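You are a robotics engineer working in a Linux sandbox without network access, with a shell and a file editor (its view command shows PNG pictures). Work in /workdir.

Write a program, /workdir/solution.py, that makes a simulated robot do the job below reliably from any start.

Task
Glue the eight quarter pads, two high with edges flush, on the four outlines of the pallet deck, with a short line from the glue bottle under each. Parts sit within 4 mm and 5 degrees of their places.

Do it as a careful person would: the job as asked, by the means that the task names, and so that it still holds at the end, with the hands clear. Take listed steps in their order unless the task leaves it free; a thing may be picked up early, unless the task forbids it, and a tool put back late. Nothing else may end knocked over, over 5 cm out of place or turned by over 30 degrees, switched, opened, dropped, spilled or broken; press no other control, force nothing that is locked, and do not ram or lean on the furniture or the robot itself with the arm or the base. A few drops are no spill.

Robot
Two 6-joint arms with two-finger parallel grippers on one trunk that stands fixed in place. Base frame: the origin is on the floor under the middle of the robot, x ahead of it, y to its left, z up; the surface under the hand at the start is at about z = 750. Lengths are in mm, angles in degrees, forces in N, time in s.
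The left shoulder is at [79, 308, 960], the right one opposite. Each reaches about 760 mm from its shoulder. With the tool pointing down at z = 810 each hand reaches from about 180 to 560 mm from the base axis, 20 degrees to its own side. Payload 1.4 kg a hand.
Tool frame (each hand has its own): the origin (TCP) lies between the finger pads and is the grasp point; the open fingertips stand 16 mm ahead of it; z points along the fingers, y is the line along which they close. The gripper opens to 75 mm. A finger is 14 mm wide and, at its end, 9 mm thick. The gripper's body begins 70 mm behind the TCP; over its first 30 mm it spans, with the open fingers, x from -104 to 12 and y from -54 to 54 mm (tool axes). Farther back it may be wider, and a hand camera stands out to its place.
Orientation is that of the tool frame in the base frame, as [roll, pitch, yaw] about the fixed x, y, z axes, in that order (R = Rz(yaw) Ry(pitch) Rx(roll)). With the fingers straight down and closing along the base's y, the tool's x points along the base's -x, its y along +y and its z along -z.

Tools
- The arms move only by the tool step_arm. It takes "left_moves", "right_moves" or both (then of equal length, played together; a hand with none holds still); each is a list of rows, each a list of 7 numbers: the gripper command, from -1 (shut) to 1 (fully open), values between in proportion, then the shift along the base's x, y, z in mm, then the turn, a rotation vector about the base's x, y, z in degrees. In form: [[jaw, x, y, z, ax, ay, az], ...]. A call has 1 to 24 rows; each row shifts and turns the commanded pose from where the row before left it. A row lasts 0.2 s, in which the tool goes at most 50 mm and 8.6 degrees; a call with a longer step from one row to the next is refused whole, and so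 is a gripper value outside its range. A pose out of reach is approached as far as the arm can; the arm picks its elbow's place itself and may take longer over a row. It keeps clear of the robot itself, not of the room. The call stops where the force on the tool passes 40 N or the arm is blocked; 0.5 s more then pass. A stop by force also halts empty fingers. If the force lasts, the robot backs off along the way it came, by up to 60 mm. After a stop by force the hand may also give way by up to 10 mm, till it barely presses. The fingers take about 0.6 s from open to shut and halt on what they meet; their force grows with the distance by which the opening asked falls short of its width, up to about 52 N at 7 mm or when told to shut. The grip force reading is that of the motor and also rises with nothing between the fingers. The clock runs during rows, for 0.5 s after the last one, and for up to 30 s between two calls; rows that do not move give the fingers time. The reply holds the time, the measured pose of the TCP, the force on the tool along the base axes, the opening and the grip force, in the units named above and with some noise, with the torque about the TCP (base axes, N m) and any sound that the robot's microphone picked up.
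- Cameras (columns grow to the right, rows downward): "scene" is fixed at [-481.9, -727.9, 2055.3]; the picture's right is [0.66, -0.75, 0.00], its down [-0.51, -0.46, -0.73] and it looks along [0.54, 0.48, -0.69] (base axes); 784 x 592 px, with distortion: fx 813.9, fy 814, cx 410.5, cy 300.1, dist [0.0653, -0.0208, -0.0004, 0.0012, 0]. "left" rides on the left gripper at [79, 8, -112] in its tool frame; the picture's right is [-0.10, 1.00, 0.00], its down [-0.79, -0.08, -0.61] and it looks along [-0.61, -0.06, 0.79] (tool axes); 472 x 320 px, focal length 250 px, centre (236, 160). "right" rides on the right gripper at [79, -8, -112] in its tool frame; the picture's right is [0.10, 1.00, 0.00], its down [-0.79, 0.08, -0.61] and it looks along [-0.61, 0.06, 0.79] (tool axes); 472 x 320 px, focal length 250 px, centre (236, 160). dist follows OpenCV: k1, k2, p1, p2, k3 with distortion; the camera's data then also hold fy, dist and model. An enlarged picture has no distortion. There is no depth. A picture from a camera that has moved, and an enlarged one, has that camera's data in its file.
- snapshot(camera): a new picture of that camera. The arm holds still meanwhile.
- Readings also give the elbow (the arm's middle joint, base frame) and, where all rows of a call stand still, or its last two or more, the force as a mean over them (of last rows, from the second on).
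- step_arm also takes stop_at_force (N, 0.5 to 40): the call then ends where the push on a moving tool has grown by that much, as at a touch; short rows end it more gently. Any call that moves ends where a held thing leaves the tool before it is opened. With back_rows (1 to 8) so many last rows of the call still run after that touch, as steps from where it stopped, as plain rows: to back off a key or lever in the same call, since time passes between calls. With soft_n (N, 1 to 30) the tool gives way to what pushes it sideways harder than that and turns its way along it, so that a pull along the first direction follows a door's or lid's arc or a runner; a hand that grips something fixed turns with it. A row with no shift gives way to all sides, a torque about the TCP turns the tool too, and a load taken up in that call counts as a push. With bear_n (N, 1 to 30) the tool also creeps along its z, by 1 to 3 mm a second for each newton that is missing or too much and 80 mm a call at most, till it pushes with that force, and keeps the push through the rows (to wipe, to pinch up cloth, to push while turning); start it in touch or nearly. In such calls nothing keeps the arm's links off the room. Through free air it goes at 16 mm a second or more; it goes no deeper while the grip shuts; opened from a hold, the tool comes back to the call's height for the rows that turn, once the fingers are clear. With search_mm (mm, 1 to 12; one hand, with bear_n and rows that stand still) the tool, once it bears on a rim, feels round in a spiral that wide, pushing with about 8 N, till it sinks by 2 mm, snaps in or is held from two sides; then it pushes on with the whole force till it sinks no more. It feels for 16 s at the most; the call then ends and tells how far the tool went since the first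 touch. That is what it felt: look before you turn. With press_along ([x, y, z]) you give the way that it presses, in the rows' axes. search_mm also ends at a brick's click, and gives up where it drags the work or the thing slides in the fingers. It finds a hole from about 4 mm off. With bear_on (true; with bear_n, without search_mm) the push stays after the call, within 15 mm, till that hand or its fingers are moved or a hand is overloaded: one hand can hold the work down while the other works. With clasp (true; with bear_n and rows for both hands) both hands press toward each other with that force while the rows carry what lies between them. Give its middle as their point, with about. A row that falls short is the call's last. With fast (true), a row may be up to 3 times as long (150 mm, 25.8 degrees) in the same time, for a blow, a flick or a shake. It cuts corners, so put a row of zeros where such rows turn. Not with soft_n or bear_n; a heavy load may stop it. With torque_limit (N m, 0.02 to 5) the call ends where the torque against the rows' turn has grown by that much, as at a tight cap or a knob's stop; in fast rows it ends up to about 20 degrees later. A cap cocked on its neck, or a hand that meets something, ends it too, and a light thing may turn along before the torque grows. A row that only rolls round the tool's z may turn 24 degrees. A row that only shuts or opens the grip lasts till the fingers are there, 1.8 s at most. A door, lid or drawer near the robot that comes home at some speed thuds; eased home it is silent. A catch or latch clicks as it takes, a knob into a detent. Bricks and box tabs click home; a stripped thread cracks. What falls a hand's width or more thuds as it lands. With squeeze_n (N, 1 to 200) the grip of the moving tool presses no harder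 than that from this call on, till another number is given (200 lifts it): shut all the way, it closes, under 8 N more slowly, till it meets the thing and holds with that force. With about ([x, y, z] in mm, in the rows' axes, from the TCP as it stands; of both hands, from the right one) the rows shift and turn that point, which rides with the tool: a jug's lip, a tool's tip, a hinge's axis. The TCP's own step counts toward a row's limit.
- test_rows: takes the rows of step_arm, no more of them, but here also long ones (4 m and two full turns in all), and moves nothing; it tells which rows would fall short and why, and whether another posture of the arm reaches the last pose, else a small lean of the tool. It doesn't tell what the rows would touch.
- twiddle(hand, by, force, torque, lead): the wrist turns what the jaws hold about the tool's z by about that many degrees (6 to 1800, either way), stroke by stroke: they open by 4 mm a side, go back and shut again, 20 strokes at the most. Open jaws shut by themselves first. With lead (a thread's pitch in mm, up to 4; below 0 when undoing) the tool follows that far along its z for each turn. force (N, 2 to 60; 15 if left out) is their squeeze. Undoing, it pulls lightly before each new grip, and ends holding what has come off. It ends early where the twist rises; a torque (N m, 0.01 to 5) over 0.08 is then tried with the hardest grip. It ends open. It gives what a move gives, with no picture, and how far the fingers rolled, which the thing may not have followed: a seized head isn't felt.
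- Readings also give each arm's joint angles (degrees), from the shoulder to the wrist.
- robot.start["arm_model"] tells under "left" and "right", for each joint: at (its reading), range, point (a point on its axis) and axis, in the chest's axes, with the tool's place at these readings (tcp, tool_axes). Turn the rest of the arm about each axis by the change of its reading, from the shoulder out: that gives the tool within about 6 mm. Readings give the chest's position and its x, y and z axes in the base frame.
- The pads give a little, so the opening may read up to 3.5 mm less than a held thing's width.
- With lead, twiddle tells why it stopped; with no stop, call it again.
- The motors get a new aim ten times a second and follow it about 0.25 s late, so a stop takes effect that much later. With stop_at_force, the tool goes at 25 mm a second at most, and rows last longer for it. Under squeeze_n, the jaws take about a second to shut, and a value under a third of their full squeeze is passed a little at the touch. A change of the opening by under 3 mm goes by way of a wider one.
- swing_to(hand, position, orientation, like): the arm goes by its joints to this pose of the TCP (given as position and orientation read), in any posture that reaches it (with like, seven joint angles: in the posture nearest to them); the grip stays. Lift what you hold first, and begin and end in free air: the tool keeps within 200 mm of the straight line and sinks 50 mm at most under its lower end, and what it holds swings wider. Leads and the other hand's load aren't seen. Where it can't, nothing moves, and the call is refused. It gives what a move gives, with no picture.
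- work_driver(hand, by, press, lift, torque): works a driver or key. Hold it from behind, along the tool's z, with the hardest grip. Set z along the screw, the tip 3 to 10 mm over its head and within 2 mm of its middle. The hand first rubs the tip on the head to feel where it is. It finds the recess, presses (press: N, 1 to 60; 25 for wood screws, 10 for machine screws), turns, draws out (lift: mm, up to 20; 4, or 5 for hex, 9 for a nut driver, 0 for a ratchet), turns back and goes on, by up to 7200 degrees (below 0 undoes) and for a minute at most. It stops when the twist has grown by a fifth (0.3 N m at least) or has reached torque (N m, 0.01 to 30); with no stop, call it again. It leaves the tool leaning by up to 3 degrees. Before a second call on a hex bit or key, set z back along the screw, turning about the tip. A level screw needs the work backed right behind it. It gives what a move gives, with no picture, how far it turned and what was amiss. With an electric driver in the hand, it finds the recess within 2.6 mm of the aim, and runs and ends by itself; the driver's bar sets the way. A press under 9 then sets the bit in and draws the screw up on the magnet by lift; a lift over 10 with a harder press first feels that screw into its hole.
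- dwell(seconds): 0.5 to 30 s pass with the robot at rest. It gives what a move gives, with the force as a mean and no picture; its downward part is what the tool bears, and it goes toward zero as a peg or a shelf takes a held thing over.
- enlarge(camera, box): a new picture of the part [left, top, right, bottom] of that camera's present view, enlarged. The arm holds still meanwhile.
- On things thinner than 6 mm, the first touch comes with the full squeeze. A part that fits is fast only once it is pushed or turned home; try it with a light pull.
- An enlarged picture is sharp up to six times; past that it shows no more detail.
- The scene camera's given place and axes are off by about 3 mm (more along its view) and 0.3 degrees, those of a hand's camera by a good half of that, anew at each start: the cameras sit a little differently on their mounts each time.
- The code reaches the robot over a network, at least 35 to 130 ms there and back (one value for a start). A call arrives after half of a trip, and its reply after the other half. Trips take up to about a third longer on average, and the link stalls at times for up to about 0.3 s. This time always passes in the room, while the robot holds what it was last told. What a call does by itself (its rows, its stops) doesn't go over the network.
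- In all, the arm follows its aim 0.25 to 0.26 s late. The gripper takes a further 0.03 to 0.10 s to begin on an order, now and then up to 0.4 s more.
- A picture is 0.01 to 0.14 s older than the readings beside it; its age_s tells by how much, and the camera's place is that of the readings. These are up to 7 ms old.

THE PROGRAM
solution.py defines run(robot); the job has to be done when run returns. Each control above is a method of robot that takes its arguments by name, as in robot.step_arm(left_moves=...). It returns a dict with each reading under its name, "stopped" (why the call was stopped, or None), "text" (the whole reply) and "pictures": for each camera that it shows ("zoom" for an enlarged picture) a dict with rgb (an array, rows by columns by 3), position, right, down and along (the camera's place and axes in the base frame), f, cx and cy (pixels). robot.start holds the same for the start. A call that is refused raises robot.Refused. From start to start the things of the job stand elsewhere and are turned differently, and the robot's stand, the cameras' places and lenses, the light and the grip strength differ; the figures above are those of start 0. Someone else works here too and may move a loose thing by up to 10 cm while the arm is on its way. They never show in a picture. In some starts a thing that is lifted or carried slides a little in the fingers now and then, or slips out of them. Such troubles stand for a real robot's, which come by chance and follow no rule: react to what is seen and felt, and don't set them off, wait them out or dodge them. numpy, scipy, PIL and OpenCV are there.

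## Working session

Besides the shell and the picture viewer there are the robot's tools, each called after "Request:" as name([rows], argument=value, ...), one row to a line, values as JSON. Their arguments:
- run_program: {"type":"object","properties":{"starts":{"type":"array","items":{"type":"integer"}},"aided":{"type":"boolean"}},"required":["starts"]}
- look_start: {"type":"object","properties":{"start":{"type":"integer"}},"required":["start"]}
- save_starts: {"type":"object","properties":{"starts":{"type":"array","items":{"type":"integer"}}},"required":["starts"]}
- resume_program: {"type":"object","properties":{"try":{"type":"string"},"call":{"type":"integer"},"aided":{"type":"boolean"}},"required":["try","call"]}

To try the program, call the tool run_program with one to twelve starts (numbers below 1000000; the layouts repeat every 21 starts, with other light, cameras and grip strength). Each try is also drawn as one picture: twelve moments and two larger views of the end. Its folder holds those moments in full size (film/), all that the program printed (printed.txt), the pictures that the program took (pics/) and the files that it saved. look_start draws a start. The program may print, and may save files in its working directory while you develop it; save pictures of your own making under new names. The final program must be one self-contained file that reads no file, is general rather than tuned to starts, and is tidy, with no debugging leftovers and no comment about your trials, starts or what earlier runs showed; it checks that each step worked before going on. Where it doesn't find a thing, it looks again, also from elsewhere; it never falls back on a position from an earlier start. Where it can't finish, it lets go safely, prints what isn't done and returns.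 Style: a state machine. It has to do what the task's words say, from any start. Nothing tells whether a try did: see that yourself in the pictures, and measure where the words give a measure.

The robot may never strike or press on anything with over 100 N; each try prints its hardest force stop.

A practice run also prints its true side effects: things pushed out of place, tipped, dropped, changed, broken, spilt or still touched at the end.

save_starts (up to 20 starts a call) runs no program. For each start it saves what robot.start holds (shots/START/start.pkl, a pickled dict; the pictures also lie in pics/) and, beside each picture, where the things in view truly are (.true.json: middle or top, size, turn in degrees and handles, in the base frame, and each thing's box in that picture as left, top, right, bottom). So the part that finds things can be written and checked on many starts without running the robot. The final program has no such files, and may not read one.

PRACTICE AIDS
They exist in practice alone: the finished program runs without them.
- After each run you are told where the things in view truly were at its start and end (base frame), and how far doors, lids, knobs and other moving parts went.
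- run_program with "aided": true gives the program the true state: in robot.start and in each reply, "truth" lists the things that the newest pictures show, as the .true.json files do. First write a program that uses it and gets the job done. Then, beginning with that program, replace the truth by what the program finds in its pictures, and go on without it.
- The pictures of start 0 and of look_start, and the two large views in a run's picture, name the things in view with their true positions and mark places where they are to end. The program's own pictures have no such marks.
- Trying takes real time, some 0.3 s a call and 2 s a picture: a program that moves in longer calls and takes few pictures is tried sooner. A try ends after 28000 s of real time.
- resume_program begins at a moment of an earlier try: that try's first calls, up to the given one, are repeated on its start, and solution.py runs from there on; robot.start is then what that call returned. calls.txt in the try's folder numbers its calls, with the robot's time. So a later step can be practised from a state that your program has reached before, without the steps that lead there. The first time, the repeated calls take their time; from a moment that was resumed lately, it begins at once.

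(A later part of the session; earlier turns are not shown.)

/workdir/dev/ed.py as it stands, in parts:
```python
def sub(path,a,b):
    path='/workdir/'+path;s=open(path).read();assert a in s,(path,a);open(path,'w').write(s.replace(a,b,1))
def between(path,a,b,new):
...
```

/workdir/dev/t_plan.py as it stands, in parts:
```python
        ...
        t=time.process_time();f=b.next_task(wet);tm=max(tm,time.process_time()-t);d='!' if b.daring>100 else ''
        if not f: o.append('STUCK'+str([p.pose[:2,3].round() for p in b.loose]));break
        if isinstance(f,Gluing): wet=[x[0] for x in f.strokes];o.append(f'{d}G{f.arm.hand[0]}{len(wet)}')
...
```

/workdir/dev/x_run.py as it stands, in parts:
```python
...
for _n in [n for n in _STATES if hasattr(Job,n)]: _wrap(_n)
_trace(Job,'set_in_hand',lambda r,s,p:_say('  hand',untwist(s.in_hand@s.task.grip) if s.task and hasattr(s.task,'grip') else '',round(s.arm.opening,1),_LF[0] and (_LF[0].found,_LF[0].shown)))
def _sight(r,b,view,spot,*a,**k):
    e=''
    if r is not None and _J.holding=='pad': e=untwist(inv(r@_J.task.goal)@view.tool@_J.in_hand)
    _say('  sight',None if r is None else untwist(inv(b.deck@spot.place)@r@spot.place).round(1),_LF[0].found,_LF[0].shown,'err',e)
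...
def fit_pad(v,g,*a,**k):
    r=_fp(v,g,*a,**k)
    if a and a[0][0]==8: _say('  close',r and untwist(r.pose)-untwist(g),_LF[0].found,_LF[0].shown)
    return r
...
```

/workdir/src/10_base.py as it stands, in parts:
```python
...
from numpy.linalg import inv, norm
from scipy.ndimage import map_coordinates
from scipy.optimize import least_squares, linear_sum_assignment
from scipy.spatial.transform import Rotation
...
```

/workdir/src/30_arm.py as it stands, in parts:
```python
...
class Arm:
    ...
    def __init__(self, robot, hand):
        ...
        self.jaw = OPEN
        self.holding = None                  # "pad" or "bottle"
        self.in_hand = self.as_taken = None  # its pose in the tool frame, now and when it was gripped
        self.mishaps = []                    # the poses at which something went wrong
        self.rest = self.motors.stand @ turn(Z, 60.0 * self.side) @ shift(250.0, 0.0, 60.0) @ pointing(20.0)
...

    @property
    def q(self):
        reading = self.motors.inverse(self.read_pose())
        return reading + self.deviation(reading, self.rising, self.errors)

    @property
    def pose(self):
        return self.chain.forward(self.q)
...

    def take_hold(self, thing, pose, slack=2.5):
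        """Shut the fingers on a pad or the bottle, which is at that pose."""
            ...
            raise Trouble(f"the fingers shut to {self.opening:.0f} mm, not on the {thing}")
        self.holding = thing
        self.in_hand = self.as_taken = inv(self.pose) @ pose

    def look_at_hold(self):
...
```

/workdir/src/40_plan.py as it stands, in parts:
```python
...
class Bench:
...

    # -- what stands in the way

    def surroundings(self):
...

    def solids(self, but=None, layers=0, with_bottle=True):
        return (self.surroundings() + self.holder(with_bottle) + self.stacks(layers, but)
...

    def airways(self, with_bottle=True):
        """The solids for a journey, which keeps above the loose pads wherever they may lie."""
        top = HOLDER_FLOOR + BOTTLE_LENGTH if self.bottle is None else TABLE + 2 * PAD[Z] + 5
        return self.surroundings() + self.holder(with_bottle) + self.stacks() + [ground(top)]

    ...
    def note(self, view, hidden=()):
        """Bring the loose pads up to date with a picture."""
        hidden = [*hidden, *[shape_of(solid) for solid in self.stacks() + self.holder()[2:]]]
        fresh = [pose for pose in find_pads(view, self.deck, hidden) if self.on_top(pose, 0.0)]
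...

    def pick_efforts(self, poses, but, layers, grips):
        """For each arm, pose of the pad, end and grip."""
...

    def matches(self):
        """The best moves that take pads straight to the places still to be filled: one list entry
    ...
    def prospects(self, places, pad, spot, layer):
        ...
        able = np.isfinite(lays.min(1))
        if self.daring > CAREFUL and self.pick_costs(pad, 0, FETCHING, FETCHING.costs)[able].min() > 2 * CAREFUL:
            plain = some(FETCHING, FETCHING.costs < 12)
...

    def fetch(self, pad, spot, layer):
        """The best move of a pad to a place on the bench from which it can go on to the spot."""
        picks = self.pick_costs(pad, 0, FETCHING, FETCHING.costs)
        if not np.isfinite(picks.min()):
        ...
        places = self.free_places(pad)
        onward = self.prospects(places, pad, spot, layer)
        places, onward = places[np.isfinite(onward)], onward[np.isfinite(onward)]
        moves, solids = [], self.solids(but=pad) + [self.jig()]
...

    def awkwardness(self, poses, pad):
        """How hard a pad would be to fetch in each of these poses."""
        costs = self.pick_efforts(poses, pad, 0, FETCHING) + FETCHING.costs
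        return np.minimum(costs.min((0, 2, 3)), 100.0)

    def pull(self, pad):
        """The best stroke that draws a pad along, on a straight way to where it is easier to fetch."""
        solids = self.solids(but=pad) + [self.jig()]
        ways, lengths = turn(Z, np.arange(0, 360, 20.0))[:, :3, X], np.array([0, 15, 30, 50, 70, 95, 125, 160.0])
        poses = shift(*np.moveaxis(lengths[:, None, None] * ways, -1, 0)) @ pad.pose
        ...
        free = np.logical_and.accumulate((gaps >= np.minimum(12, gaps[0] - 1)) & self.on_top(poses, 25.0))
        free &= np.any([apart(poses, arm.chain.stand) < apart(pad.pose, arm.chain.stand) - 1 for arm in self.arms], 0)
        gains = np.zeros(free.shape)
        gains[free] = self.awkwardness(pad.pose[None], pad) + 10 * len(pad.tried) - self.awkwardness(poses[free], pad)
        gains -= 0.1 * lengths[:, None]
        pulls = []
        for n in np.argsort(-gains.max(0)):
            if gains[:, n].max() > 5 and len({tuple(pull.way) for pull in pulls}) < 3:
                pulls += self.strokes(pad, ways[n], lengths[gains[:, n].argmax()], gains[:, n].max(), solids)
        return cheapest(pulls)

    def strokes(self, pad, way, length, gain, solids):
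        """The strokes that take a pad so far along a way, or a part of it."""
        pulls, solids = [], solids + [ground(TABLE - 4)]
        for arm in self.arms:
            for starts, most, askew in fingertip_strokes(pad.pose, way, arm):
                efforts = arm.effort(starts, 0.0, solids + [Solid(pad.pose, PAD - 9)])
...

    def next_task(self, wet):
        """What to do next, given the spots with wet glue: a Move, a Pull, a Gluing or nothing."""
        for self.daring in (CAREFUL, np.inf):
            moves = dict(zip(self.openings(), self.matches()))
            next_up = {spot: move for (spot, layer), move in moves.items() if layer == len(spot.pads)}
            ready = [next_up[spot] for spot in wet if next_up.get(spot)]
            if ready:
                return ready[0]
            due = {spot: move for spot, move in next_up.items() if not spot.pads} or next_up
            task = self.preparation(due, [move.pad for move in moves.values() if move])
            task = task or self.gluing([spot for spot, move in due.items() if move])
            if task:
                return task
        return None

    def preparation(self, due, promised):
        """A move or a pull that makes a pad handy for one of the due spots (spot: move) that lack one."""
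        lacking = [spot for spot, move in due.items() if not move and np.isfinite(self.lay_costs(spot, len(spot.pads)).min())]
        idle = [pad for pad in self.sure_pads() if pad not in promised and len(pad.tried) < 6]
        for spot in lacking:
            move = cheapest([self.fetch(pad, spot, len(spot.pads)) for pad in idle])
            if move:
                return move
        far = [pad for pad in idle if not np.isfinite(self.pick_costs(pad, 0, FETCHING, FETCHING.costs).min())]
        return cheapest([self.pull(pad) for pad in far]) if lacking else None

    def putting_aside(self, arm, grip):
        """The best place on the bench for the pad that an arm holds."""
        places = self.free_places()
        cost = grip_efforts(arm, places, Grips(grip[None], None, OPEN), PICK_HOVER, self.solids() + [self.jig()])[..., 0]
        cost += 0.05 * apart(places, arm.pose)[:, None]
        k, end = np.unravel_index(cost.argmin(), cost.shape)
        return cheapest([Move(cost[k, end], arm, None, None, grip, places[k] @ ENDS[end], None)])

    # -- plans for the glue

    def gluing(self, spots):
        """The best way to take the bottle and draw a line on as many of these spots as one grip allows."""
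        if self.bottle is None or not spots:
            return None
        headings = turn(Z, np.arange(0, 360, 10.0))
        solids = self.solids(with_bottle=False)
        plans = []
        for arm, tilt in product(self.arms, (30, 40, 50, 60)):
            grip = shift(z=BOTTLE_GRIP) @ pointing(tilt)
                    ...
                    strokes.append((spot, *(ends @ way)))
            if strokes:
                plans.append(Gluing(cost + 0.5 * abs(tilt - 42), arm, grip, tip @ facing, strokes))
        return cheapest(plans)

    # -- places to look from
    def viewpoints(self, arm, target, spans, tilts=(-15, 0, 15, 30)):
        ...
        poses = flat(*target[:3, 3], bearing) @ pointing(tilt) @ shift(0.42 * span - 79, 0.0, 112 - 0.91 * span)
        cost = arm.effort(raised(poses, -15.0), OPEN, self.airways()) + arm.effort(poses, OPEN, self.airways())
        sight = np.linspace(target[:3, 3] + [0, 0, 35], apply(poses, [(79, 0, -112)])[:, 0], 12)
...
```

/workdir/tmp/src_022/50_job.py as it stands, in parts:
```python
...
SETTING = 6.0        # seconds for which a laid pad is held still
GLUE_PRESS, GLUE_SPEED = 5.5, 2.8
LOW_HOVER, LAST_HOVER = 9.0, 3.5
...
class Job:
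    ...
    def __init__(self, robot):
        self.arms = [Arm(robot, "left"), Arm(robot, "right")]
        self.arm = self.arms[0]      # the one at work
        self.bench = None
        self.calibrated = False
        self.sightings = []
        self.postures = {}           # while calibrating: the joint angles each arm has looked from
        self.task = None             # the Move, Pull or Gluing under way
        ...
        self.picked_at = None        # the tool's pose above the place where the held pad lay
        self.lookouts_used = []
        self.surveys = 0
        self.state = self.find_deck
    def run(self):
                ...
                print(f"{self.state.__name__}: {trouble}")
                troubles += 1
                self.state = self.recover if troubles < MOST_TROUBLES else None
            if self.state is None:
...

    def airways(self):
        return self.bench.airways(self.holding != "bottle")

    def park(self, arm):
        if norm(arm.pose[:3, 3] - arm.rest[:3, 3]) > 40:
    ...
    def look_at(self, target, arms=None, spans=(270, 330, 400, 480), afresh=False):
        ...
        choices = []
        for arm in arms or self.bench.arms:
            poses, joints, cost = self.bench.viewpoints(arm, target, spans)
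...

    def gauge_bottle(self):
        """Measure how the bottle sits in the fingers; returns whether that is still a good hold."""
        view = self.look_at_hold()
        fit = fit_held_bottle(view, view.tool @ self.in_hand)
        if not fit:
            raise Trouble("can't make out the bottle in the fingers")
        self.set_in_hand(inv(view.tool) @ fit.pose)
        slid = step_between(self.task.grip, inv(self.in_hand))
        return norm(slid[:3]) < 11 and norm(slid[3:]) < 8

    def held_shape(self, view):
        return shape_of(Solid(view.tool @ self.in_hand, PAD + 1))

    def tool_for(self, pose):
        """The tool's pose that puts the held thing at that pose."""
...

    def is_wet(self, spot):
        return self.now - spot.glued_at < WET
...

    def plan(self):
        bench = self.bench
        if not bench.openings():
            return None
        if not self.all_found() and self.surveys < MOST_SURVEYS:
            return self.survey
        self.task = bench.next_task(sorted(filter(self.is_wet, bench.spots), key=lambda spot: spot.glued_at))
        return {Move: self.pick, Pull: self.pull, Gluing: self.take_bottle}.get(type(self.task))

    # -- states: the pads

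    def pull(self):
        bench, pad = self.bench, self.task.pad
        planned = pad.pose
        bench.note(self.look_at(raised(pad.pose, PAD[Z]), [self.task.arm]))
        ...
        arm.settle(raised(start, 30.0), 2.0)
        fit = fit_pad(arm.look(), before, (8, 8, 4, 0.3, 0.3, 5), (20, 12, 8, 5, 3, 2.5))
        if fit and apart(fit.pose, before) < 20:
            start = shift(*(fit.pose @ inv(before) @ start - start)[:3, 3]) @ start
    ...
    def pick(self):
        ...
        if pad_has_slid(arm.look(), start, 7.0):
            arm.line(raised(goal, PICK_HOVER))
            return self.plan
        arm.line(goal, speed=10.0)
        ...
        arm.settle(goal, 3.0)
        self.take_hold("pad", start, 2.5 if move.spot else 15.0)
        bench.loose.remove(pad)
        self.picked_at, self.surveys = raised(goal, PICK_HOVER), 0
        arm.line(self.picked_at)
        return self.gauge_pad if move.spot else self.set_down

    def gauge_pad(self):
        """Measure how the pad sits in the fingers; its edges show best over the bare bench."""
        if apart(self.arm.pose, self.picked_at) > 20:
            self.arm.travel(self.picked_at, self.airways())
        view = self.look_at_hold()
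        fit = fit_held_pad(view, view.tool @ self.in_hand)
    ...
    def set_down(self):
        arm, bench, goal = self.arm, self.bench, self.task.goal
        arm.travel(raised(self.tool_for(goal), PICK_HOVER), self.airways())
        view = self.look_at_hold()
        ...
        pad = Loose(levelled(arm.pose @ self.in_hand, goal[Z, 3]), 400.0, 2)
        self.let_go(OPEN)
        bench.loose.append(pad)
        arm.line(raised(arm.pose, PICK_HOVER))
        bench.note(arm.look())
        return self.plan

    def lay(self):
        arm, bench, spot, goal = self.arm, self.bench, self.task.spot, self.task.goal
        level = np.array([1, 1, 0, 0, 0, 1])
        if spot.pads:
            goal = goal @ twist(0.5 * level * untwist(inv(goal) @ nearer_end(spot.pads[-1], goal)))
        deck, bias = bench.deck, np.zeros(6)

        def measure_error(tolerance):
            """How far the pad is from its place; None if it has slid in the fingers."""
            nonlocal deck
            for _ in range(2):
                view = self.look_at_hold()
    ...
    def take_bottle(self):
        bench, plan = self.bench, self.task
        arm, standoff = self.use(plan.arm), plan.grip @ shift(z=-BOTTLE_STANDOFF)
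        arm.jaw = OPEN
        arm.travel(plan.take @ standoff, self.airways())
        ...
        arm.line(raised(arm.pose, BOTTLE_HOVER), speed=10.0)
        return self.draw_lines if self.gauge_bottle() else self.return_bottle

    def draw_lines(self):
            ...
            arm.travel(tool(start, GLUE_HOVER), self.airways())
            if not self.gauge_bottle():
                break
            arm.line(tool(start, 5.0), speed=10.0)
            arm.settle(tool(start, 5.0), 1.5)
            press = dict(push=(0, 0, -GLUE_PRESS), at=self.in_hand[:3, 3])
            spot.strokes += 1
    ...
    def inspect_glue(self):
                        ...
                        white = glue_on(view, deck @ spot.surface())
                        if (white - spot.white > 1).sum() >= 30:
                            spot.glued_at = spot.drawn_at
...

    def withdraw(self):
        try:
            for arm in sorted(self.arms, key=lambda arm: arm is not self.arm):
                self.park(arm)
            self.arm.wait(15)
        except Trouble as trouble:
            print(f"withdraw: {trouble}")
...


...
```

```bash
cd /workdir/dev; cat > e2.py <<'E'
from ed import *
sub(A,'''        self.in_hand = self.as_taken = None  # its pose in the tool frame, now and when it was gripped
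''','''        self.in_hand = None                  # its pose in the tool frame
        self.taken_from = None               # its pose before it was lifted
''')
sub(A,'''        self.holding = thing
        self.in_hand = self.as_taken = inv(self.pose) @ pose
''','''        self.holding, self.in_hand, self.taken_from = thing, inv(self.pose) @ pose, pose
''')
# ---- plan
sub(P,'''    # -- what stands in the way
''','''    @property
    def bearer(self):
        """The arm that holds the bottle, if any."""
        return next((arm for arm in self.arms if arm.holding == "bottle"), None)

    # -- what stands in the way
''')
sub(P,'''    def solids(self, but=None''','''    def standing_bottle(self):
        return self.holder(not self.bearer)[2:]

    def solids(self, but=None''')
sub(P,'def airways(self, with_bottle=True):','def airways(self):')
sub(P,'self.surroundings() + self.holder(with_bottle) + self.stacks() + [ground','self.surroundings() + self.holder(not self.bearer) + self.stacks() + [ground')
for _ in range(3): sub(P,'self.holder()[2:]','self.standing_bottle()')
between(P,'    def pick_efforts(','    def matches(','''    def pick_efforts(self, poses, but, layers, grips, bearer=None):
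        """For each arm, pose of the pad, end and grip, while `bearer` holds the bottle out of the way."""
        solids = self.solids(but, layers, with_bottle=not bearer) + [self.jig()]
        busy = np.full(poses.shape[:-2] + (len(ENDS), len(grips.poses)), np.inf)
        return np.array([busy if arm is bearer else grip_efforts(arm, poses, grips, PICK_HOVER, solids) for arm in self.arms])

    def pick_costs(self, pad, layers, grips, extra=0.0, bearer=None):
        """For each arm, end and grip; inf where that is more than is dared."""
        costs = self.pick_efforts(pad.pose, pad, layers, grips, bearer) + extra
        costs += 25 * likeness(pad.pose @ ENDS[:, None] @ grips.poses, pad.tried)
        return np.where(costs < self.daring, costs + 10 * len(pad.tried), np.inf)

    def fetch_costs(self, pad, bearer=None):
        return self.pick_costs(pad, 0, FETCHING, FETCHING.costs, bearer)

''')
sub(P,'self.pick_costs(pad, 0, FETCHING, FETCHING.costs)[able]','self.fetch_costs(pad)[able]')
sub(P,'def fetch(self, pad, spot, layer):','def fetch(self, pad, spot, bearer):')
sub(P,'picks = self.pick_costs(pad, 0, FETCHING, FETCHING.costs)','picks = self.fetch_costs(pad, bearer)')
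sub(P,'self.prospects(places, pad, spot, layer)\n','self.prospects(places, pad, spot, len(spot.pads))\n')
sub(P,'def awkwardness(self, poses, pad):','def awkwardness(self, poses, pad, bearer):')
sub(P,'self.pick_efforts(poses, pad, 0, FETCHING) +','self.pick_efforts(poses, pad, 0, FETCHING, bearer) +')
sub(P,'def pull(self, pad):','def pull(self, pad, bearer):')
sub(P,'''        solids = self.solids(but=pad) + [self.jig()]
        ways,''','''        solids = self.solids(but=pad, with_bottle=not bearer) + [self.jig()]
        arms = [arm for arm in self.arms if arm is not bearer]
        ways,''')
sub(P,'- 1 for arm in self.arms], 0)','- 1 for arm in arms], 0)')
sub(P,'''        gains[free] = self.awkwardness(pad.pose[None], pad) + 10 * len(pad.tried) - self.awkwardness(poses[free], pad)
        gains -= 0.1 * lengths[:, None]
''','''        gains[free] = self.awkwardness(pad.pose[None], pad, bearer) - self.awkwardness(poses[free], pad, bearer)
        gains += 10 * len(pad.tried) * free - 0.1 * lengths[:, None]
''')
sub(P,'pulls += self.strokes(pad, ways[n],','pulls += self.strokes(arms, pad, ways[n],')
sub(P,'def strokes(self, pad, way, length, gain, solids):','@staticmethod\n    def strokes(arms, pad, way, length, gain, solids):')
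sub(P,'''        for arm in self.arms:
            for starts''','''        for arm in arms:
            for starts''')
between(P,'    def next_task(','    def putting_aside','''    def next_task(self, wet):
        """What to do next, given the spots with wet glue: a Move, a Pull, a Gluing or nothing."""
        for self.daring in (CAREFUL, np.inf):
            moves = dict(zip(self.openings(), self.matches()))
            next_up = {spot: move for (spot, layer), move in moves.items() if layer == len(spot.pads)}
            ready = [next_up[spot] for spot in wet if next_up.get(spot)]
            due = {spot: move for spot, move in next_up.items() if not spot.pads} or next_up
            lacking = [spot for spot in due if not due[spot] and np.isfinite(self.lay_costs(spot, len(spot.pads)).min())]
            promised = [move.pad for move in moves.values() if move]
            idle = [pad for pad in self.sure_pads() if pad not in promised and len(pad.tried) < 6]
            shielded = [pad for pad in idle if self.bottle is not None and apart(pad.pose, self.bottle) < 175]
            if self.bearer:
                task = self.preparation(lacking, shielded, self.bearer)
            elif ready:
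                task = ready[0]
            else:
                task = self.preparation(lacking, idle)
                task = self.clearing(lacking, shielded, task) or task or self.gluing([spot for spot in due if due[spot]])
            if task:
                return task
        return None

    def preparation(self, spots, pads, bearer=None):
        """A move or a pull that makes one of the pads handy for one of the spots."""
        for spot in spots:
            move = cheapest([self.fetch(pad, spot, bearer) for pad in pads])
            if move:
                return move
        return cheapest([self.pull(pad, bearer) for pad in pads if spots and np.isinf(self.fetch_costs(pad, bearer).min())])

    def clearing(self, spots, pads, otherwise):
        """A way to lift the bottle out, if the other arm then gets at a pad behind it far better."""
        if isinstance(otherwise, Move) or (otherwise and otherwise.pad not in pads):
            return None
        for arm in self.arms:
            task = self.preparation(spots, [pad for pad in pads if self.fetch_costs(pad).min() > 50], arm)
            if task and (not otherwise or isinstance(task, Move) or task.cost < otherwise.cost - 8):
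                return cheapest(self.bottle_plans([arm], []))
        return None

''')
between(P,'    def gluing(self, spots):','        headings =','''    def gluing(self, spots):
        """The best way to take the bottle and draw a line on as many of these spots as one grip allows."""
        if self.bottle is None:
            return None
        return cheapest(plan for plan in self.bottle_plans(self.arms, spots) if plan.strokes)

    def bottle_plans(self, arms, spots):
''')
sub(P,'''        plans = []
        for arm, tilt in product(self.arms,''','''        for arm, tilt in product(arms,''')
sub(P,'''            if strokes:
                plans.append(Gluing(cost + 0.5 * abs(tilt - 42), arm, grip, tip @ facing, strokes))
        return cheapest(plans)
''','''            yield Gluing(cost + 0.5 * abs(tilt - 42), arm, grip, tip @ facing, strokes)
''')
# ---- job
import re
s=open('/workdir/'+J).read()
s=s.replace('self.airways()','self.bench.airways()').replace('self.tool_for','arm.tool_for').replace('self.look_at_hold()','arm.look_at_hold()').replace('self.let_go','arm.let_go').replace('self.take_hold','arm.take_hold')
s=s.replace('self.set_in_hand(inv(view.tool) @ fit.pose)','arm.in_hand = inv(view.tool) @ fit.pose').replace('self.in_hand','arm.in_hand').replace('self.holding','arm.holding')
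s=s.replace('GLUE_PRESS, GLUE_SPEED = 5.5, 2.8','GLUE_PRESS, GLUE_SPEED = 6.0, 2.2')
open('/workdir/'+J,'w').write(s)
between(J,'        arm.holding = None          #','        self.lookouts_used','')
between(J,'    def airways(self):','    def park','')
between(J,'    def take_hold(','    def is_wet','''    def gauge_bottle(self):
        """Measure how the bottle sits in the fingers; returns whether that is still a good hold."""
        arm = self.arm
        view = arm.look_at_hold()
        fit = fit_held_bottle(view, view.tool @ arm.in_hand)
        if fit:
            arm.in_hand = inv(view.tool) @ fit.pose
        slid = step_between(self.gluing.grip, inv(arm.in_hand))
        return bool(fit) and norm(slid[:3]) < 14 and norm(slid[3:]) < 8

    def held_shape(self, view):
        return shape_of(Solid(view.tool @ self.arm.in_hand, PAD + 1))

''')
sub(J,'''        self.lookouts_used = []
''','''        self.gluing = None           # the last Gluing
        self.lookouts_used = []
''')
sub(J,'''                troubles += 1
''','''                self.arm.mishaps.append(self.arm.pose)
                troubles += 1
''')
sub(J,'for arm in arms or self.bench.arms:','for arm in arms or [arm for arm in self.bench.arms if not arm.holding]:')
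between(J,'    def plan(self):','    # -- states: the pads','''    def plan(self):
        bench = self.bench
        wet = sorted(filter(self.is_wet, bench.spots), key=lambda spot: spot.glued_at)
        self.task = bench.next_task(wet) if bench.openings() else None
        if self.all_found():
            self.surveys = 0
        elif self.surveys < MOST_SURVEYS and not (isinstance(self.task, Move) and self.task.spot):
            return self.survey
        if bench.bearer and not self.task:
            self.use(bench.bearer)
            return self.return_bottle
        return {Move: self.pick, Pull: self.pull, Gluing: self.take_bottle}.get(type(self.task))

''')
sub(J,'(20, 12, 8, 5, 3, 2.5))\n        if fit and apart(fit.pose, before)','(20, 12, 8, 5, 3, 2.5), least=28)\n        if fit and apart(fit.pose, before)')
sub(J,'''        self.picked_at, self.surveys = raised(goal, PICK_HOVER), 0
        arm.line(self.picked_at)
''','''        arm.line(raised(goal, PICK_HOVER))
''')
sub(J,'''        if apart(self.arm.pose, self.picked_at) > 20:
            self.arm.travel(self.picked_at, self.bench.airways())
''','''        arm = self.arm
        hover = raised(arm.taken_from @ self.task.grip, PICK_HOVER)
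        if apart(arm.pose, hover) > 20:
            arm.travel(hover, self.bench.airways())
''')
sub(J,'''        arm.line(raised(arm.pose, PICK_HOVER))
        bench.sight(arm.look(), spot, deck)
        return self.plan
''','''        arm.line(raised(arm.pose, PICK_HOVER))
        return self.check_pad

    def check_pad(self):
        """See that the pad has stayed where it was laid."""
        bench, spot = self.bench, self.task.spot
        for attempt in range(3):
            view = self.look_at(bench.deck @ spot.surface(), afresh=True) if attempt else self.arm.look()
            deck = bench.sight(view, spot, bench.deck)
            if deck is not None and fit_pad(view, deck @ spot.pads[-1], (2, 2, 1, 0.3, 0.3, 2), (5, 3, 2.5), least=20):
                return self.plan
        if (glue_on(view, bench.deck @ spot.surface(len(spot.pads) - 1)) > 1).sum() >= 30:
            spot.pads.pop()
        raise Trouble("the pad isn't to be seen where it was laid")
''')
sub(J,'''        bench, plan = self.bench, self.task
        arm, standoff''','''        bench, plan = self.bench, self.task
        self.gluing = plan
        arm, standoff''')
sub(J,'''        return self.draw_lines if self.gauge_bottle() else self.return_bottle
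''','''        if not self.gauge_bottle():
            raise Trouble("the bottle doesn't sit right in the fingers")
        return self.draw_lines if plan.strokes else self.plan
''')
sub(J,'push=(0, 0, -GLUE_PRESS)','push=(0, 0, -GLUE_PRESS - min(spot.strokes, 2))')
between(J,'''        arm.line(raised(arm.tool_for(home), 40.0), speed=10.0)''','''        arm.let_go(OPEN)''','''        for offset in ((0, 0), (0, 6), (0, -6), (6, 0), (-6, 0)):
            goal = shift(*offset) @ arm.tool_for(home)
            arm.line(raised(goal, 40.0), speed=10.0)
            arm.settle(raised(goal, 40.0), 2.0)
            arm.line(goal, speed=7.0, push=(0, 0, -1.5))
            self.gauge_bottle()
            if (arm.pose @ arm.in_hand)[Z, 3] < HOLDER_FLOOR + 7:
                break
        else:
            raise Trouble("the bottle doesn't go down into its holder")
''')
sub(J,'if (white - spot.white > 1).sum() >= 30:','if (white - spot.white * (spot.strokes <= 3) > 1).sum() >= 30:')
sub(J,'arm.holding = arm.in_hand = arm.load = None','arm.holding = arm.in_hand = None')
between(J,'    def withdraw(self):','        left = len','''    def withdraw(self):
        """Put back whatever is still held, and take the hands away."""
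        for arm in sorted(self.arms, key=lambda arm: arm is not self.arm):
            try:
                if arm.holding:
                    goal = arm.tool_for(arm.taken_from)
                    self.use(arm).travel(raised(goal, BOTTLE_HOVER), self.bench.airways())
                    arm.line(goal, speed=7.0, push=(0, 0, -1))
                    arm.let_go(OPEN)
                    arm.line(arm.pose @ shift(z=-BOTTLE_STANDOFF), speed=14.0)
                self.park(arm)
            except Trouble as trouble:
                print(f"withdraw: {trouble}")
        self.arm.wait(15)
''')
E
python e2.py; python - <<'E'
import re
p='/workdir/dev/x_run.py';s=open(p).read()
a=s.index("_trace(Job,'set_in_hand'");b=s.index("def _sight")
s=s[:a]+'''def _hand(r,v,g,*a):
    A=_J.arm;t=_J.task if A.holding=='pad' else _J.gluing
    _say('  hand',r and untwist(inv(v.tool)@r.pose@t.grip),round(A.opening,1),(_LF[0].found,_LF[0].shown))
def _tracef(name,show):
    f=globals()[name]
    def g(*a,**k):
        r=f(*a,**k);show(r,*a);return r
    globals()[name]=g
_tracef('fit_held_pad',_hand);_tracef('fit_held_bottle',_hand)
_trace(Arm,'take_back',lambda r,s,a,b:_say('  short',a,b,re.search(r'\\((row.*?);',s.reply['text'])[1]))
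'''+s[b:]
s=s.replace('_J.holding','_J.arm.holding').replace('_J.in_hand','_J.arm.in_hand').replace("if a and a[0][0]==8: _say('  close',r and untwist(r.pose)-untwist(g)","if a and a[0][0] in (8,2): _say('  close',r and untwist(inv(g)@r.pose)")
open(p,'w').write(s)
p='/workdir/dev/t_plan.py';s=open(p).read()
s=s.replace('''        if not f: o.append''','''        if b.bearer and not f: b.bearer.holding=None;o.append('back');continue
        if isinstance(f,Gluing) and not f.strokes: f.arm.holding='bottle';o.append(d+'CLEAR'+f.arm.hand[0]);continue
        if not f: o.append''')
open(p,'w').write(s)
E
./build.sh x_run.py; nproc; (for s in "0 1 2 3 4" "5 6 7 8 9" "10 11 12 13 14 15" "16 17 18 19 20"; do python t_plan.py $s & done; wait) 2>&1 | sort -n
```

```text
2
0 Gl4 l26 l40 l5 r9 Fl[634 294]15/0r-15 Pr[ 694 -111]50mm@-140t55 Gl4 l6 r58 l1 r25 | 6.0 8s
1 Gl4 l13 r22 l0 r4 Fl[619 269]0/0r-15 Fr[637 -94]42/24r-15 Gl4 l2 r25 l2 r6 | 0.4 2s
2 Gl4 l23 r37 l1 r8 Gl4 l34 l21 l11 r14 | 0.3 1s
3 Gl4 l32 l52 l2 r8 Hl[662 191]30mm@140t42 Fl[639 210]28/0r-15 Hr[ 704 -144]50mm@180t60 Fr[ 654 -144]42/12r-15 Gl4 l19 l33 l1 r20 | 5.7 10s
4 Gl4 l13 l12 l36 l1 Hl[478 603]70mm@180t49 Hl[640 438]30mm@120t49 Gl3 l8 l38 l8 Hl[625 464]90mm@-120t49 Gl1 l43 | 6.5 10s
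5 Gl4 l5 l17 l0 r17 Fl[616 464]36/12r-15 Hr[687   4]90mm@-140t65 Gl4 l1 l9 l3 r42 | 7.2 9s
6 Gl4 l9 l7 l0 r8 Fl[599 462]28/0r-15 Fr[ 649 -170]36/-20r-15 Hr[686  -8]90mm@-160t65 Fr[601 -39]42/12r-9 Gl4 l2 l11 l0 r22 | 2.6 5s
7 Gl4 l1 l6 l57 l1 Fl[560 526]15/12r15 Gl4 l35 l11 l11 l1 | 0.4 1s
8 Gr4 l29 r22 l2 r1 Fl[651 114]28/34 Hr[ 676 -210]90mm@-140t49 Gr4 l13 r32 l1 r3 | 6.4 8s
9 Gl3 l0 l5 l1 STUCK[array([ 39., 506.]), array([493., 167.]), array([ 93., 613.]), array([528., 245.]), array([564., 532.])] | 0.4 1s
10 Gl4 l10 r31 r38 r4 Hl[673 116]30mm@120t49 Fl[658 142]36/12r-15 Hl[656 320]90mm@180t42 Gl4 l8 r34 l8 l8 | 6.8 12s
11 Gl4 l17 r16 l1 r1 Hr[ 687 -168]90mm@160t65 Fr[ 602 -137]36/12r-9 Gl4 l31 r16 l1 r2 | 6.1 9s
12 Gl4 l8 r31 l8 r4 Fl[666  95]47/24r15 Hl[668 345]90mm@-160t42 Hr[ 759 -145]70mm@160t60 Fr[ 693 -121]47/24 Gl4 l19 r35 l1 r7 | 5.2 10s
13 Gl4 l5 r24 l2 r4 Fr[609 -66]36/12r-15 Gl4 l13 l38 l0 r6 | 0.6 2s
14 Gl4 l23 r23 l2 r1 Fl[637 361]28/12r15 Gl4 l15 r30 l1 r2 | 0.4 1s
15 Gl4 l7 l17 l1 l6 Fr[ 489 -144]0/0 Fl[644 388]36/24r-15 Fl[602 599]47/12r-15 Hr[650 -89]90mm@-140t49 Gl4 l3 l11 l1 r57 | 3.6 7s
16 Gr4 l13 r18 l29 r3 Fl[629 195]-20/-20r-15 Fr[ 643 -226]36/12r-15 Gr4 l14 r19 l1 r4 | 0.5 2s
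17 Gl4 l22 l17 l1 r9 Fr[ 595 -189]0/0r15 Hl[729  87]18mm@-100t60 Hl[726  69]18mm@-100t60 Pr[723  52]19mm@-140t65 Pr[708  39]19mm@-140t65 CLEARr Pl[693  27]15mm@-160t60 Pl[679  22]19mm@-140t55 Pl[664   9]42mm@-160t55 back Gl4 l13 r56 l3 r13 | 2.2 12s
18 Gl4 l9 l15 l0 r9 Fl[654 143]36/34r15 Pr[724  -8]18mm@-140t65 Hr[710 -20]90mm@-140t65 Fr[641 -78]42/24r-15 Gl4 l5 l18 l1 r8 | 1.5 5s
19 Gl4 l5 r42 l3 r4 Fl[603 243]0/0r-15 Hr[ 656 -252]70mm@140t49 Gl4 l2 r29 l11 r6 | 4.3 7s
20 Gl4 l10 l8 l0 r9 Fl[594 214]0/-20r-9 Hr[713 -81]70mm@180t60 Gl4 l2 r48 l3 r14 | 2.2 4s
```

```bash
cd /workdir/dev; python - <<'E'
from ed import *
sub(P,'''        if isinstance(otherwise, Move) or (otherwise and otherwise.pad not in pads):
            return None
        for arm in self.arms:
            task = self.preparation(spots, [pad for pad in pads if self.fetch_costs(pad).min() > 50], arm)
            if task and (not otherwise or isinstance(task, Move) or task.cost < otherwise.cost - 8):
                return cheapest(self.bottle_plans([arm], []))
        return None
''','''        if isinstance(otherwise, Move) or (otherwise and (otherwise.pad not in pads or otherwise.length > 25)):
            return None
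        pads = [pad for pad in pads if self.fetch_costs(pad).min() > 50]
        tasks = [(self.preparation(spots, pads, arm), arm) for arm in self.arms]
        return cheapest(plan._replace(cost=plan.cost + 3 * task.cost * isinstance(task, Pull))
                        for task, arm in tasks if task for plan in self.bottle_plans([arm], []))
''')
sub(P,'if the other arm then gets at a pad behind it far better.','if that lets the other arm get at a pad which it could hardly move else.')
E
./build.sh; python t_plan.py 17 & python t_plan.py 18 12; wait; python - <<'E'
from util import *
for s in (4,7,9,15):
    D=layouts.deck(s);print(s,untwist(D),[ (D@shift(x,y))[:2,3].round() for x,y in OUTLINES],[(*p[:2,3].round().astype(int).tolist(),) for p in layouts.pads(s)])
E
```

```text
18 Gl4 l9 l15 l0 r9 Fl[654 143]36/34r15 CLEARl Pr[724  -8]18mm@-140t65 Hr[710 -20]90mm@-140t65 Fr[641 -78]42/24r-15 back Gl4 l5 l18 l1 r8 | 1.6 6s
17 Gl4 l22 l17 l1 r9 Fr[ 595 -189]0/0r15 CLEARr Pl[729  87]18mm@-120t55 Pl[720  71]18mm@-120t55 Pl[711  56]18mm@-120t55 Pl[702  40]19mm@-140t60 Pl[687  28]19mm@-140t60 Pl[672  15]42mm@-160t55 Pl[633   1]30mm@-160t49 back Gl4 l13 r45 l3 r13 | 1.7 8s
12 Gl4 l8 r31 l8 r4 Fl[666  95]47/24r15 Hl[668 345]90mm@-160t42 Hr[ 759 -145]70mm@160t60 Fr[ 693 -121]47/24 Gl4 l19 r35 l1 r7 | 4.3 8s
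4 [315. 414. 773.   0.   0. -45.] [array([296., 520.]), array([421., 395.]), array([209., 433.]), array([334., 308.])] [(646, 306), (23, 619), (547, 155), (88, 496), (434, 128), (215, 758), (640, 438), (478, 603)]
7 [315. 343. 773.   0.   0. -45.] [array([296., 449.]), array([421., 324.]), array([209., 362.]), array([334., 237.])] [(422, 112), (48, 481), (593, 127), (104, 554), (553, 241), (260, 598), (560, 526), (385, 554)]
9 [279. 378. 773.   0.   0. -45.] [array([260., 484.]), array([385., 359.]), array([173., 397.]), array([298., 272.])] [(374, 134), (39, 506), (493, 167), (93, 613), (528, 245), (316, 593), (564, 532), (156, 717)]
15 [415. 220. 773.   0.   0. -90.] [array([476., 308.]), array([476., 132.]), array([354., 308.]), array([354., 132.])] [(315, -100), (332, 525), (404, -106), (602, 599), (489, -144), (495, 486), (650, -89), (644, 388)]
```

Request:
look_start(start=9)

```text
time_s: 0.0
left_position: [69.0, 570.3, 969.7]
left_orientation: [-179.5, -0.4, -179.8]
left_force: [-0.8, -1.1, 0.3]
left_moment: [-0.04, 0.01, 0.01]
left_gripper_width: 74.8
left_grip_force: 0.1
left_joint angles: [-78.8, 1.4, 0.0, 105.6, 73.6, 90.3, -78.5]
left_elbow: [66.3, 325.0, 1222.3]
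right_position: [271.1, 1.1, 975.4]
right_orientation: [-178.9, -0.2, -179.7]
right_force: [0.3, -1.2, 0.3]
right_moment: [-0.02, 0.01, 0.01]
right_gripper_width: 75.0
right_grip_force: 0.1
right_joint angles: [50.0, 28.9, 0.0, 69.2, 82.8, 90.5, 49.7]
right_elbow: [154.7, -185.1, 1191.4]
chest position: [-0.1, -0.1, 959.9]
chest axes: [[1.0, -0.0002, 0.0], [0.0002, 1.0, 0.0], [0.0, 0.0, 1.0]]
pictures: runs/024_start9/pics/000_scene.png, runs/024_start9/pics/000_right.png, runs/024_start9/pics/000_left.png
```

View /workdir/runs/024_start9/pics/000_scene.png

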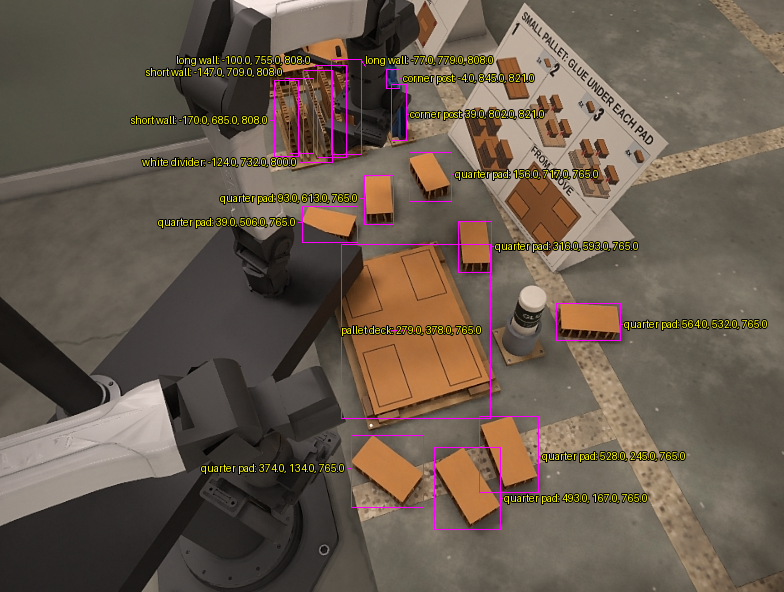

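```bash
cd /workdir/dev; python - <<'E'
from ed import *
sub(P,'''            next_up = {spot: move for (spot, layer), move in moves.items() if layer == len(spot.pads)}
''','''            next_up = {spot: move for (spot, layer), move in moves.items()
                       if layer == len(spot.pads) and (move or np.isfinite(self.lay_costs(spot, layer).min()))}
''')
sub(P,'if not due[spot] and np.isfinite(self.lay_costs(spot, len(spot.pads)).min())]','if not due[spot]]')
E
./build.sh x_run.py; python t_plan.py 9 7; cat > lint.py <<'E'
import ast,builtins,sys
t=ast.parse(open(sys.argv[1]).read())
import symtable
def walk(s,G):
    for y in s.get_symbols():
        if y.is_global() and y.is_referenced() and y.get_name() not in G and not hasattr(builtins,y.get_name()): print('undefined',y.get_name(),'in',s.get_name(),s.get_lineno())
        if s.get_type()=='function' and y.is_local() and y.is_assigned() and not y.is_referenced() and y.get_name()!='_' and not any(y.get_name() in [z.get_name() for z in c.get_symbols()] for c in s.get_children()): print('unused',y.get_name(),'in',s.get_name())
    for c in s.get_children(): walk(c,G)
S=symtable.symtable(open(sys.argv[1]).read(),'x','exec');G={y.get_name() for y in S.get_symbols() if y.is_assigned() or y.is_imported() or y.is_namespace()}
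walk(S,G)
names={n.id for n in ast.walk(t) if isinstance(n,ast.Name) and isinstance(n.ctx,ast.Load)}
print('unused globals',G-names)
stored={n.attr for n in ast.walk(t) if isinstance(n,ast.Attribute) and isinstance(n.ctx,ast.Store)}|{n.name for n in ast.walk(t) if isinstance(n,ast.FunctionDef)}
loaded={n.attr for n in ast.walk(t) if isinstance(n,ast.Attribute) and isinstance(n.ctx,ast.Load)}
own={n.attr for n in ast.walk(t) if isinstance(n,ast.Attribute) and isinstance(n.ctx,ast.Load) and isinstance(n.value,ast.Name) and n.value.id in('self','arm','bench','view','spot')}
print('unknown attrs',own-stored);print('unused attrs',stored-loaded-names)
E
python lint.py job.py
```

```text
9 Gl3 l0 l5 l1 Gl3 l4 l8 l1 STUCK[array([493., 167.]), array([564., 532.])] | 0.3 1s
7 Gl4 l1 l6 l57 l1 Fl[560 526]15/12r15 Gl4 l35 l11 l11 l1 | 0.4 2s
unused masses in weight_moments
unused along in by_contrast
unused model in fit_deck
unused shares in paced
unused shares in line
unused pad in lay_costs
unused solids in lay_costs
unused solids in pick_efforts
unused busy in pick_efforts
unused promised in next_task
unused spot in preparation
unused globals {'map_coordinates', 'run'}
unknown attrs {'USUAL', 'pads', 'place'}
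unused attrs {'__init__'}
```

```bash
cd /workdir/dev; python - <<'E'
from ed import *
sub(B,'from scipy.ndimage import map_coordinates\n','')
E
./build.sh x_run.py
```

```text
(no output)
```

Request:
run_program(starts=[38,25,28,42], aided=true)

```text
start 38: the program ran to its end; ended at 958 s after 555 calls; force stops 0; side effects: none; picture: runs/025_start38/film.png
truly, at the start (base frame, mm): quarter pad middle [481.0, -167.0, 765.0], turned 11.0 degrees; quarter pad middle [351.0, 396.0, 765.0], turned 174.0 degrees; quarter pad middle [729.0, 87.0, 765.0], turned 25.0 degrees; quarter pad middle [362.0, 524.0, 765.0], turned -128.0 degrees; quarter pad middle [342.0, -93.0, 765.0], turned 26.0 degrees; quarter pad middle [587.0, 322.0, 765.0], turned -74.0 degrees; quarter pad middle [595.0, -189.0, 765.0], turned 88.0 degrees; quarter pad middle [530.0, 495.0, 765.0], turned -170.0 degrees; corner protector middle [445.0, -402.0, 830.0], turned 10.0 degrees; short wall middle [314.0, 705.0, 808.0], turned -90.0 degrees; short wall middle [347.0, 705.0, 808.0], turned -90.0 degrees; white divider middle [380.0, 705.0, 800.0], turned -90.0 degrees; long wall middle [413.0, 705.0, 808.0], turned -90.0 degrees; long wall middle [446.0, 705.0, 808.0], turned -90.0 degrees; corner post middle [545.0, 640.0, 821.0], turned 180.0 degrees; pallet deck middle [415.0, 170.0, 765.0], turned -90.0 degrees
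truly, at the end (base frame, mm): quarter pad middle [355.0, 82.0, 789.0], turned 90.0 degrees; quarter pad middle [355.0, 258.0, 788.0], turned 90.0 degrees; quarter pad middle [355.0, 258.0, 818.0], turned -90.0 degrees; quarter pad middle [476.0, 83.0, 788.0], turned 90.0 degrees; quarter pad middle [477.0, 260.0, 819.0], turned -90.0 degrees; quarter pad middle [477.0, 260.0, 788.0], turned -90.0 degrees; quarter pad middle [355.0, 80.0, 819.0], turned -90.0 degrees; quarter pad middle [478.0, 84.0, 819.0], turned 90.0 degrees; short wall middle [314.0, 705.0, 808.0], turned -90.0 degrees; short wall middle [347.0, 705.0, 808.0], turned -90.0 degrees; corner protector middle [445.0, -402.0, 830.0], turned 10.0 degrees; white divider middle [380.0, 705.0, 800.0], turned -90.0 degrees; long wall middle [413.0, 705.0, 808.0], turned -90.0 degrees; long wall middle [446.0, 705.0, 808.0], turned -90.0 degrees; skew-cut single-ply offcut middle [572.0, -592.0, 925.0], turned 51.0 degrees; corner post middle [545.0, 640.0, 821.0], turned 180.0 degrees
check_pad: the pad isn't to be seen where it was laid
check_pad: the pad isn't to be seen where it was laid
check_pad: the pad isn't to be seen where it was laid
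All eight pads are glued on.
cpu 44 time 958

start 25: the program ran to its end; ended at 798 s after 452 calls; force stops 0; side effects: none; picture: runs/025_start25/film.png
truly, at the start (base frame, mm): quarter pad middle [646.0, 306.0, 765.0], turned 137.0 degrees; quarter pad middle [23.0, 619.0, 765.0], turned -43.0 degrees; quarter pad middle [547.0, 155.0, 765.0], turned -82.0 degrees; quarter pad middle [88.0, 496.0, 765.0], turned -90.0 degrees; quarter pad middle [434.0, 128.0, 765.0], turned -52.0 degrees; quarter pad middle [215.0, 758.0, 765.0], turned 5.0 degrees; quarter pad middle [640.0, 438.0, 765.0], turned -29.0 degrees; quarter pad middle [478.0, 603.0, 765.0], turned 97.0 degrees; pallet deck middle [315.0, 414.0, 765.0], turned -45.0 degrees; corner post middle [74.0, 837.0, 821.0], turned -135.0 degrees; foam-tipped glue bottle middle [506.0, 477.0, 839.0], turned -45.0 degrees; long wall middle [-65.0, 791.0, 808.0], turned -45.0 degrees; short wall middle [-112.0, 744.0, 808.0], turned -45.0 degrees; white divider middle [-88.0, 767.0, 800.0], turned -45.0 degrees; long wall middle [-42.0, 814.0, 808.0], turned -45.0 degrees; short wall middle [-135.0, 721.0, 808.0], turned -45.0 degrees
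truly, at the end (base frame, mm): quarter pad middle [421.0, 394.0, 819.0], turned 135.0 degrees; quarter pad middle [420.0, 394.0, 789.0], turned 135.0 degrees; quarter pad middle [296.0, 519.0, 788.0], turned -45.0 degrees; quarter pad middle [211.0, 431.0, 788.0], turned 135.0 degrees; quarter pad middle [333.0, 307.0, 788.0], turned -45.0 degrees; quarter pad middle [209.0, 432.0, 819.0], turned -45.0 degrees; quarter pad middle [334.0, 307.0, 819.0], turned -45.0 degrees; quarter pad middle [297.0, 518.0, 818.0], turned 135.0 degrees; pallet deck middle [314.0, 412.0, 765.0], turned -45.0 degrees; foam-tipped glue bottle middle [508.0, 478.0, 839.0], turned -45.0 degrees; corner post middle [74.0, 837.0, 821.0], turned -135.0 degrees; long wall middle [-65.0, 791.0, 808.0], turned -45.0 degrees; short wall middle [-112.0, 744.0, 808.0], turned -45.0 degrees; long wall middle [-42.0, 814.0, 808.0], turned -45.0 degrees; white divider middle [-88.0, 767.0, 800.0], turned -45.0 degrees; short wall middle [-135.0, 721.0, 808.0], turned -45.0 degrees
check_pad: the pad isn't to be seen where it was laid
All eight pads are glued on.
cpu 36 time 798

start 28: the program ran to its end; ended at 312 s after 173 calls; force stops 0; side effects: none; picture: runs/025_start28/film.png
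truly, at the start (base frame, mm): quarter pad middle [422.0, 112.0, 765.0], turned 148.0 degrees; quarter pad middle [48.0, 481.0, 765.0], turned 149.0 degrees; quarter pad middle [593.0, 127.0, 765.0], turned -141.0 degrees; quarter pad middle [104.0, 554.0, 765.0], turned -39.0 degrees; quarter pad middle [553.0, 241.0, 765.0], turned -36.0 degrees; quarter pad middle [260.0, 598.0, 765.0], turned 7.0 degrees; quarter pad middle [560.0, 526.0, 765.0], turned -37.0 degrees; quarter pad middle [385.0, 554.0, 765.0], turned -138.0 degrees; corner post middle [74.0, 766.0, 821.0], turned -135.0 degrees; pallet deck middle [315.0, 343.0, 765.0], turned -45.0 degrees; long wall middle [-42.0, 743.0, 808.0], turned -45.0 degrees; long wall middle [-65.0, 720.0, 808.0], turned -45.0 degrees; white divider middle [-88.0, 697.0, 800.0], turned -45.0 degrees; leaflet middle [409.0, 780.0, 883.0], turned -47.0 degrees; foam-tipped glue bottle middle [506.0, 406.0, 839.0], turned -45.0 degrees
truly, at the end (base frame, mm): quarter pad middle [296.0, 452.0, 788.0], turned 135.0 degrees; quarter pad middle [48.0, 481.0, 765.0], turned 149.0 degrees; quarter pad middle [593.0, 127.0, 765.0], turned -141.0 degrees; quarter pad middle [334.0, 239.0, 788.0], turned 135.0 degrees; quarter pad middle [553.0, 241.0, 765.0], turned -36.0 degrees; quarter pad middle [260.0, 598.0, 765.0], turned 7.0 degrees; quarter pad middle [560.0, 526.0, 765.0], turned -37.0 degrees; quarter pad middle [421.0, 327.0, 788.0], turned 135.0 degrees; pallet deck middle [315.0, 344.0, 765.0], turned -45.0 degrees; corner post middle [74.0, 766.0, 821.0], turned -135.0 degrees; foam-tipped glue bottle middle [504.0, 405.0, 839.0], turned -45.0 degrees; leaflet middle [409.0, 780.0, 883.0], turned -47.0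 degrees; long wall middle [-42.0, 743.0, 808.0], turned -45.0 degrees; long wall middle [-65.0, 720.0, 808.0], turned -45.0 degrees; white divider middle [-88.0, 697.0, 800.0], turned -45.0 degrees
check_pad: the pad isn't to be seen where it was laid
Not done: 5 of the eight pads aren't glued on.
cpu 14 time 312

start 42: the program ran to its end; ended at 1026 s after 624 calls; force stops 0; side effects: none; picture: runs/025_start42/film.png
truly, at the start (base frame, mm): quarter pad middle [353.0, -152.0, 765.0], turned 53.0 degrees; quarter pad middle [382.0, 396.0, 765.0], turned -126.0 degrees; quarter pad middle [452.0, -242.0, 765.0], turned 92.0 degrees; quarter pad middle [637.0, 153.0, 765.0], turned 180.0 degrees; quarter pad middle [550.0, -166.0, 765.0], turned -70.0 degrees; quarter pad middle [515.0, 412.0, 765.0], turned 123.0 degrees; quarter pad middle [694.0, -111.0, 765.0], turned 11.0 degrees; quarter pad middle [634.0, 294.0, 765.0], turned 85.0 degrees; short wall middle [364.0, 655.0, 808.0], turned -90.0 degrees; short wall middle [397.0, 655.0, 808.0], turned -90.0 degrees; white divider middle [430.0, 655.0, 800.0], turned -90.0 degrees; long wall middle [463.0, 655.0, 808.0], turned -90.0 degrees; long wall middle [496.0, 655.0, 808.0], turned -90.0 degrees; corner post middle [595.0, 590.0, 821.0], turned 180.0 degrees; pallet deck middle [465.0, 120.0, 765.0], turned -90.0 degrees; corner protector middle [495.0, -452.0, 830.0], turned 10.0 degrees
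truly, at the end (base frame, mm): quarter pad middle [528.0, 209.0, 818.0], turned 90.0 degrees; quarter pad middle [406.0, 209.0, 788.0], turned 90.0 degrees; quarter pad middle [406.0, 32.0, 788.0], turned -90.0 degrees; quarter pad middle [529.0, 33.0, 788.0], turned 90.0 degrees; quarter pad middle [529.0, 35.0, 819.0], turned 90.0 degrees; quarter pad middle [528.0, 207.0, 788.0], turned -90.0 degrees; quarter pad middle [406.0, 32.0, 818.0], turned 90.0 degrees; quarter pad middle [405.0, 209.0, 818.0], turned 90.0 degrees; white divider middle [430.0, 655.0, 800.0], turned -90.0 degrees; long wall middle [463.0, 655.0, 808.0], turned -90.0 degrees; corner protector middle [495.0, -452.0, 830.0], turned 10.0 degrees; long wall middle [496.0, 655.0, 808.0], turned -90.0 degrees
check_pad: the pad isn't to be seen where it was laid
check_pad: the pad isn't to be seen where it was laid
check_pad: the pad isn't to be seen where it was laid
pick: the fingers don't get down beside the pad
All eight pads are glued on.
cpu 43 time 1026
```

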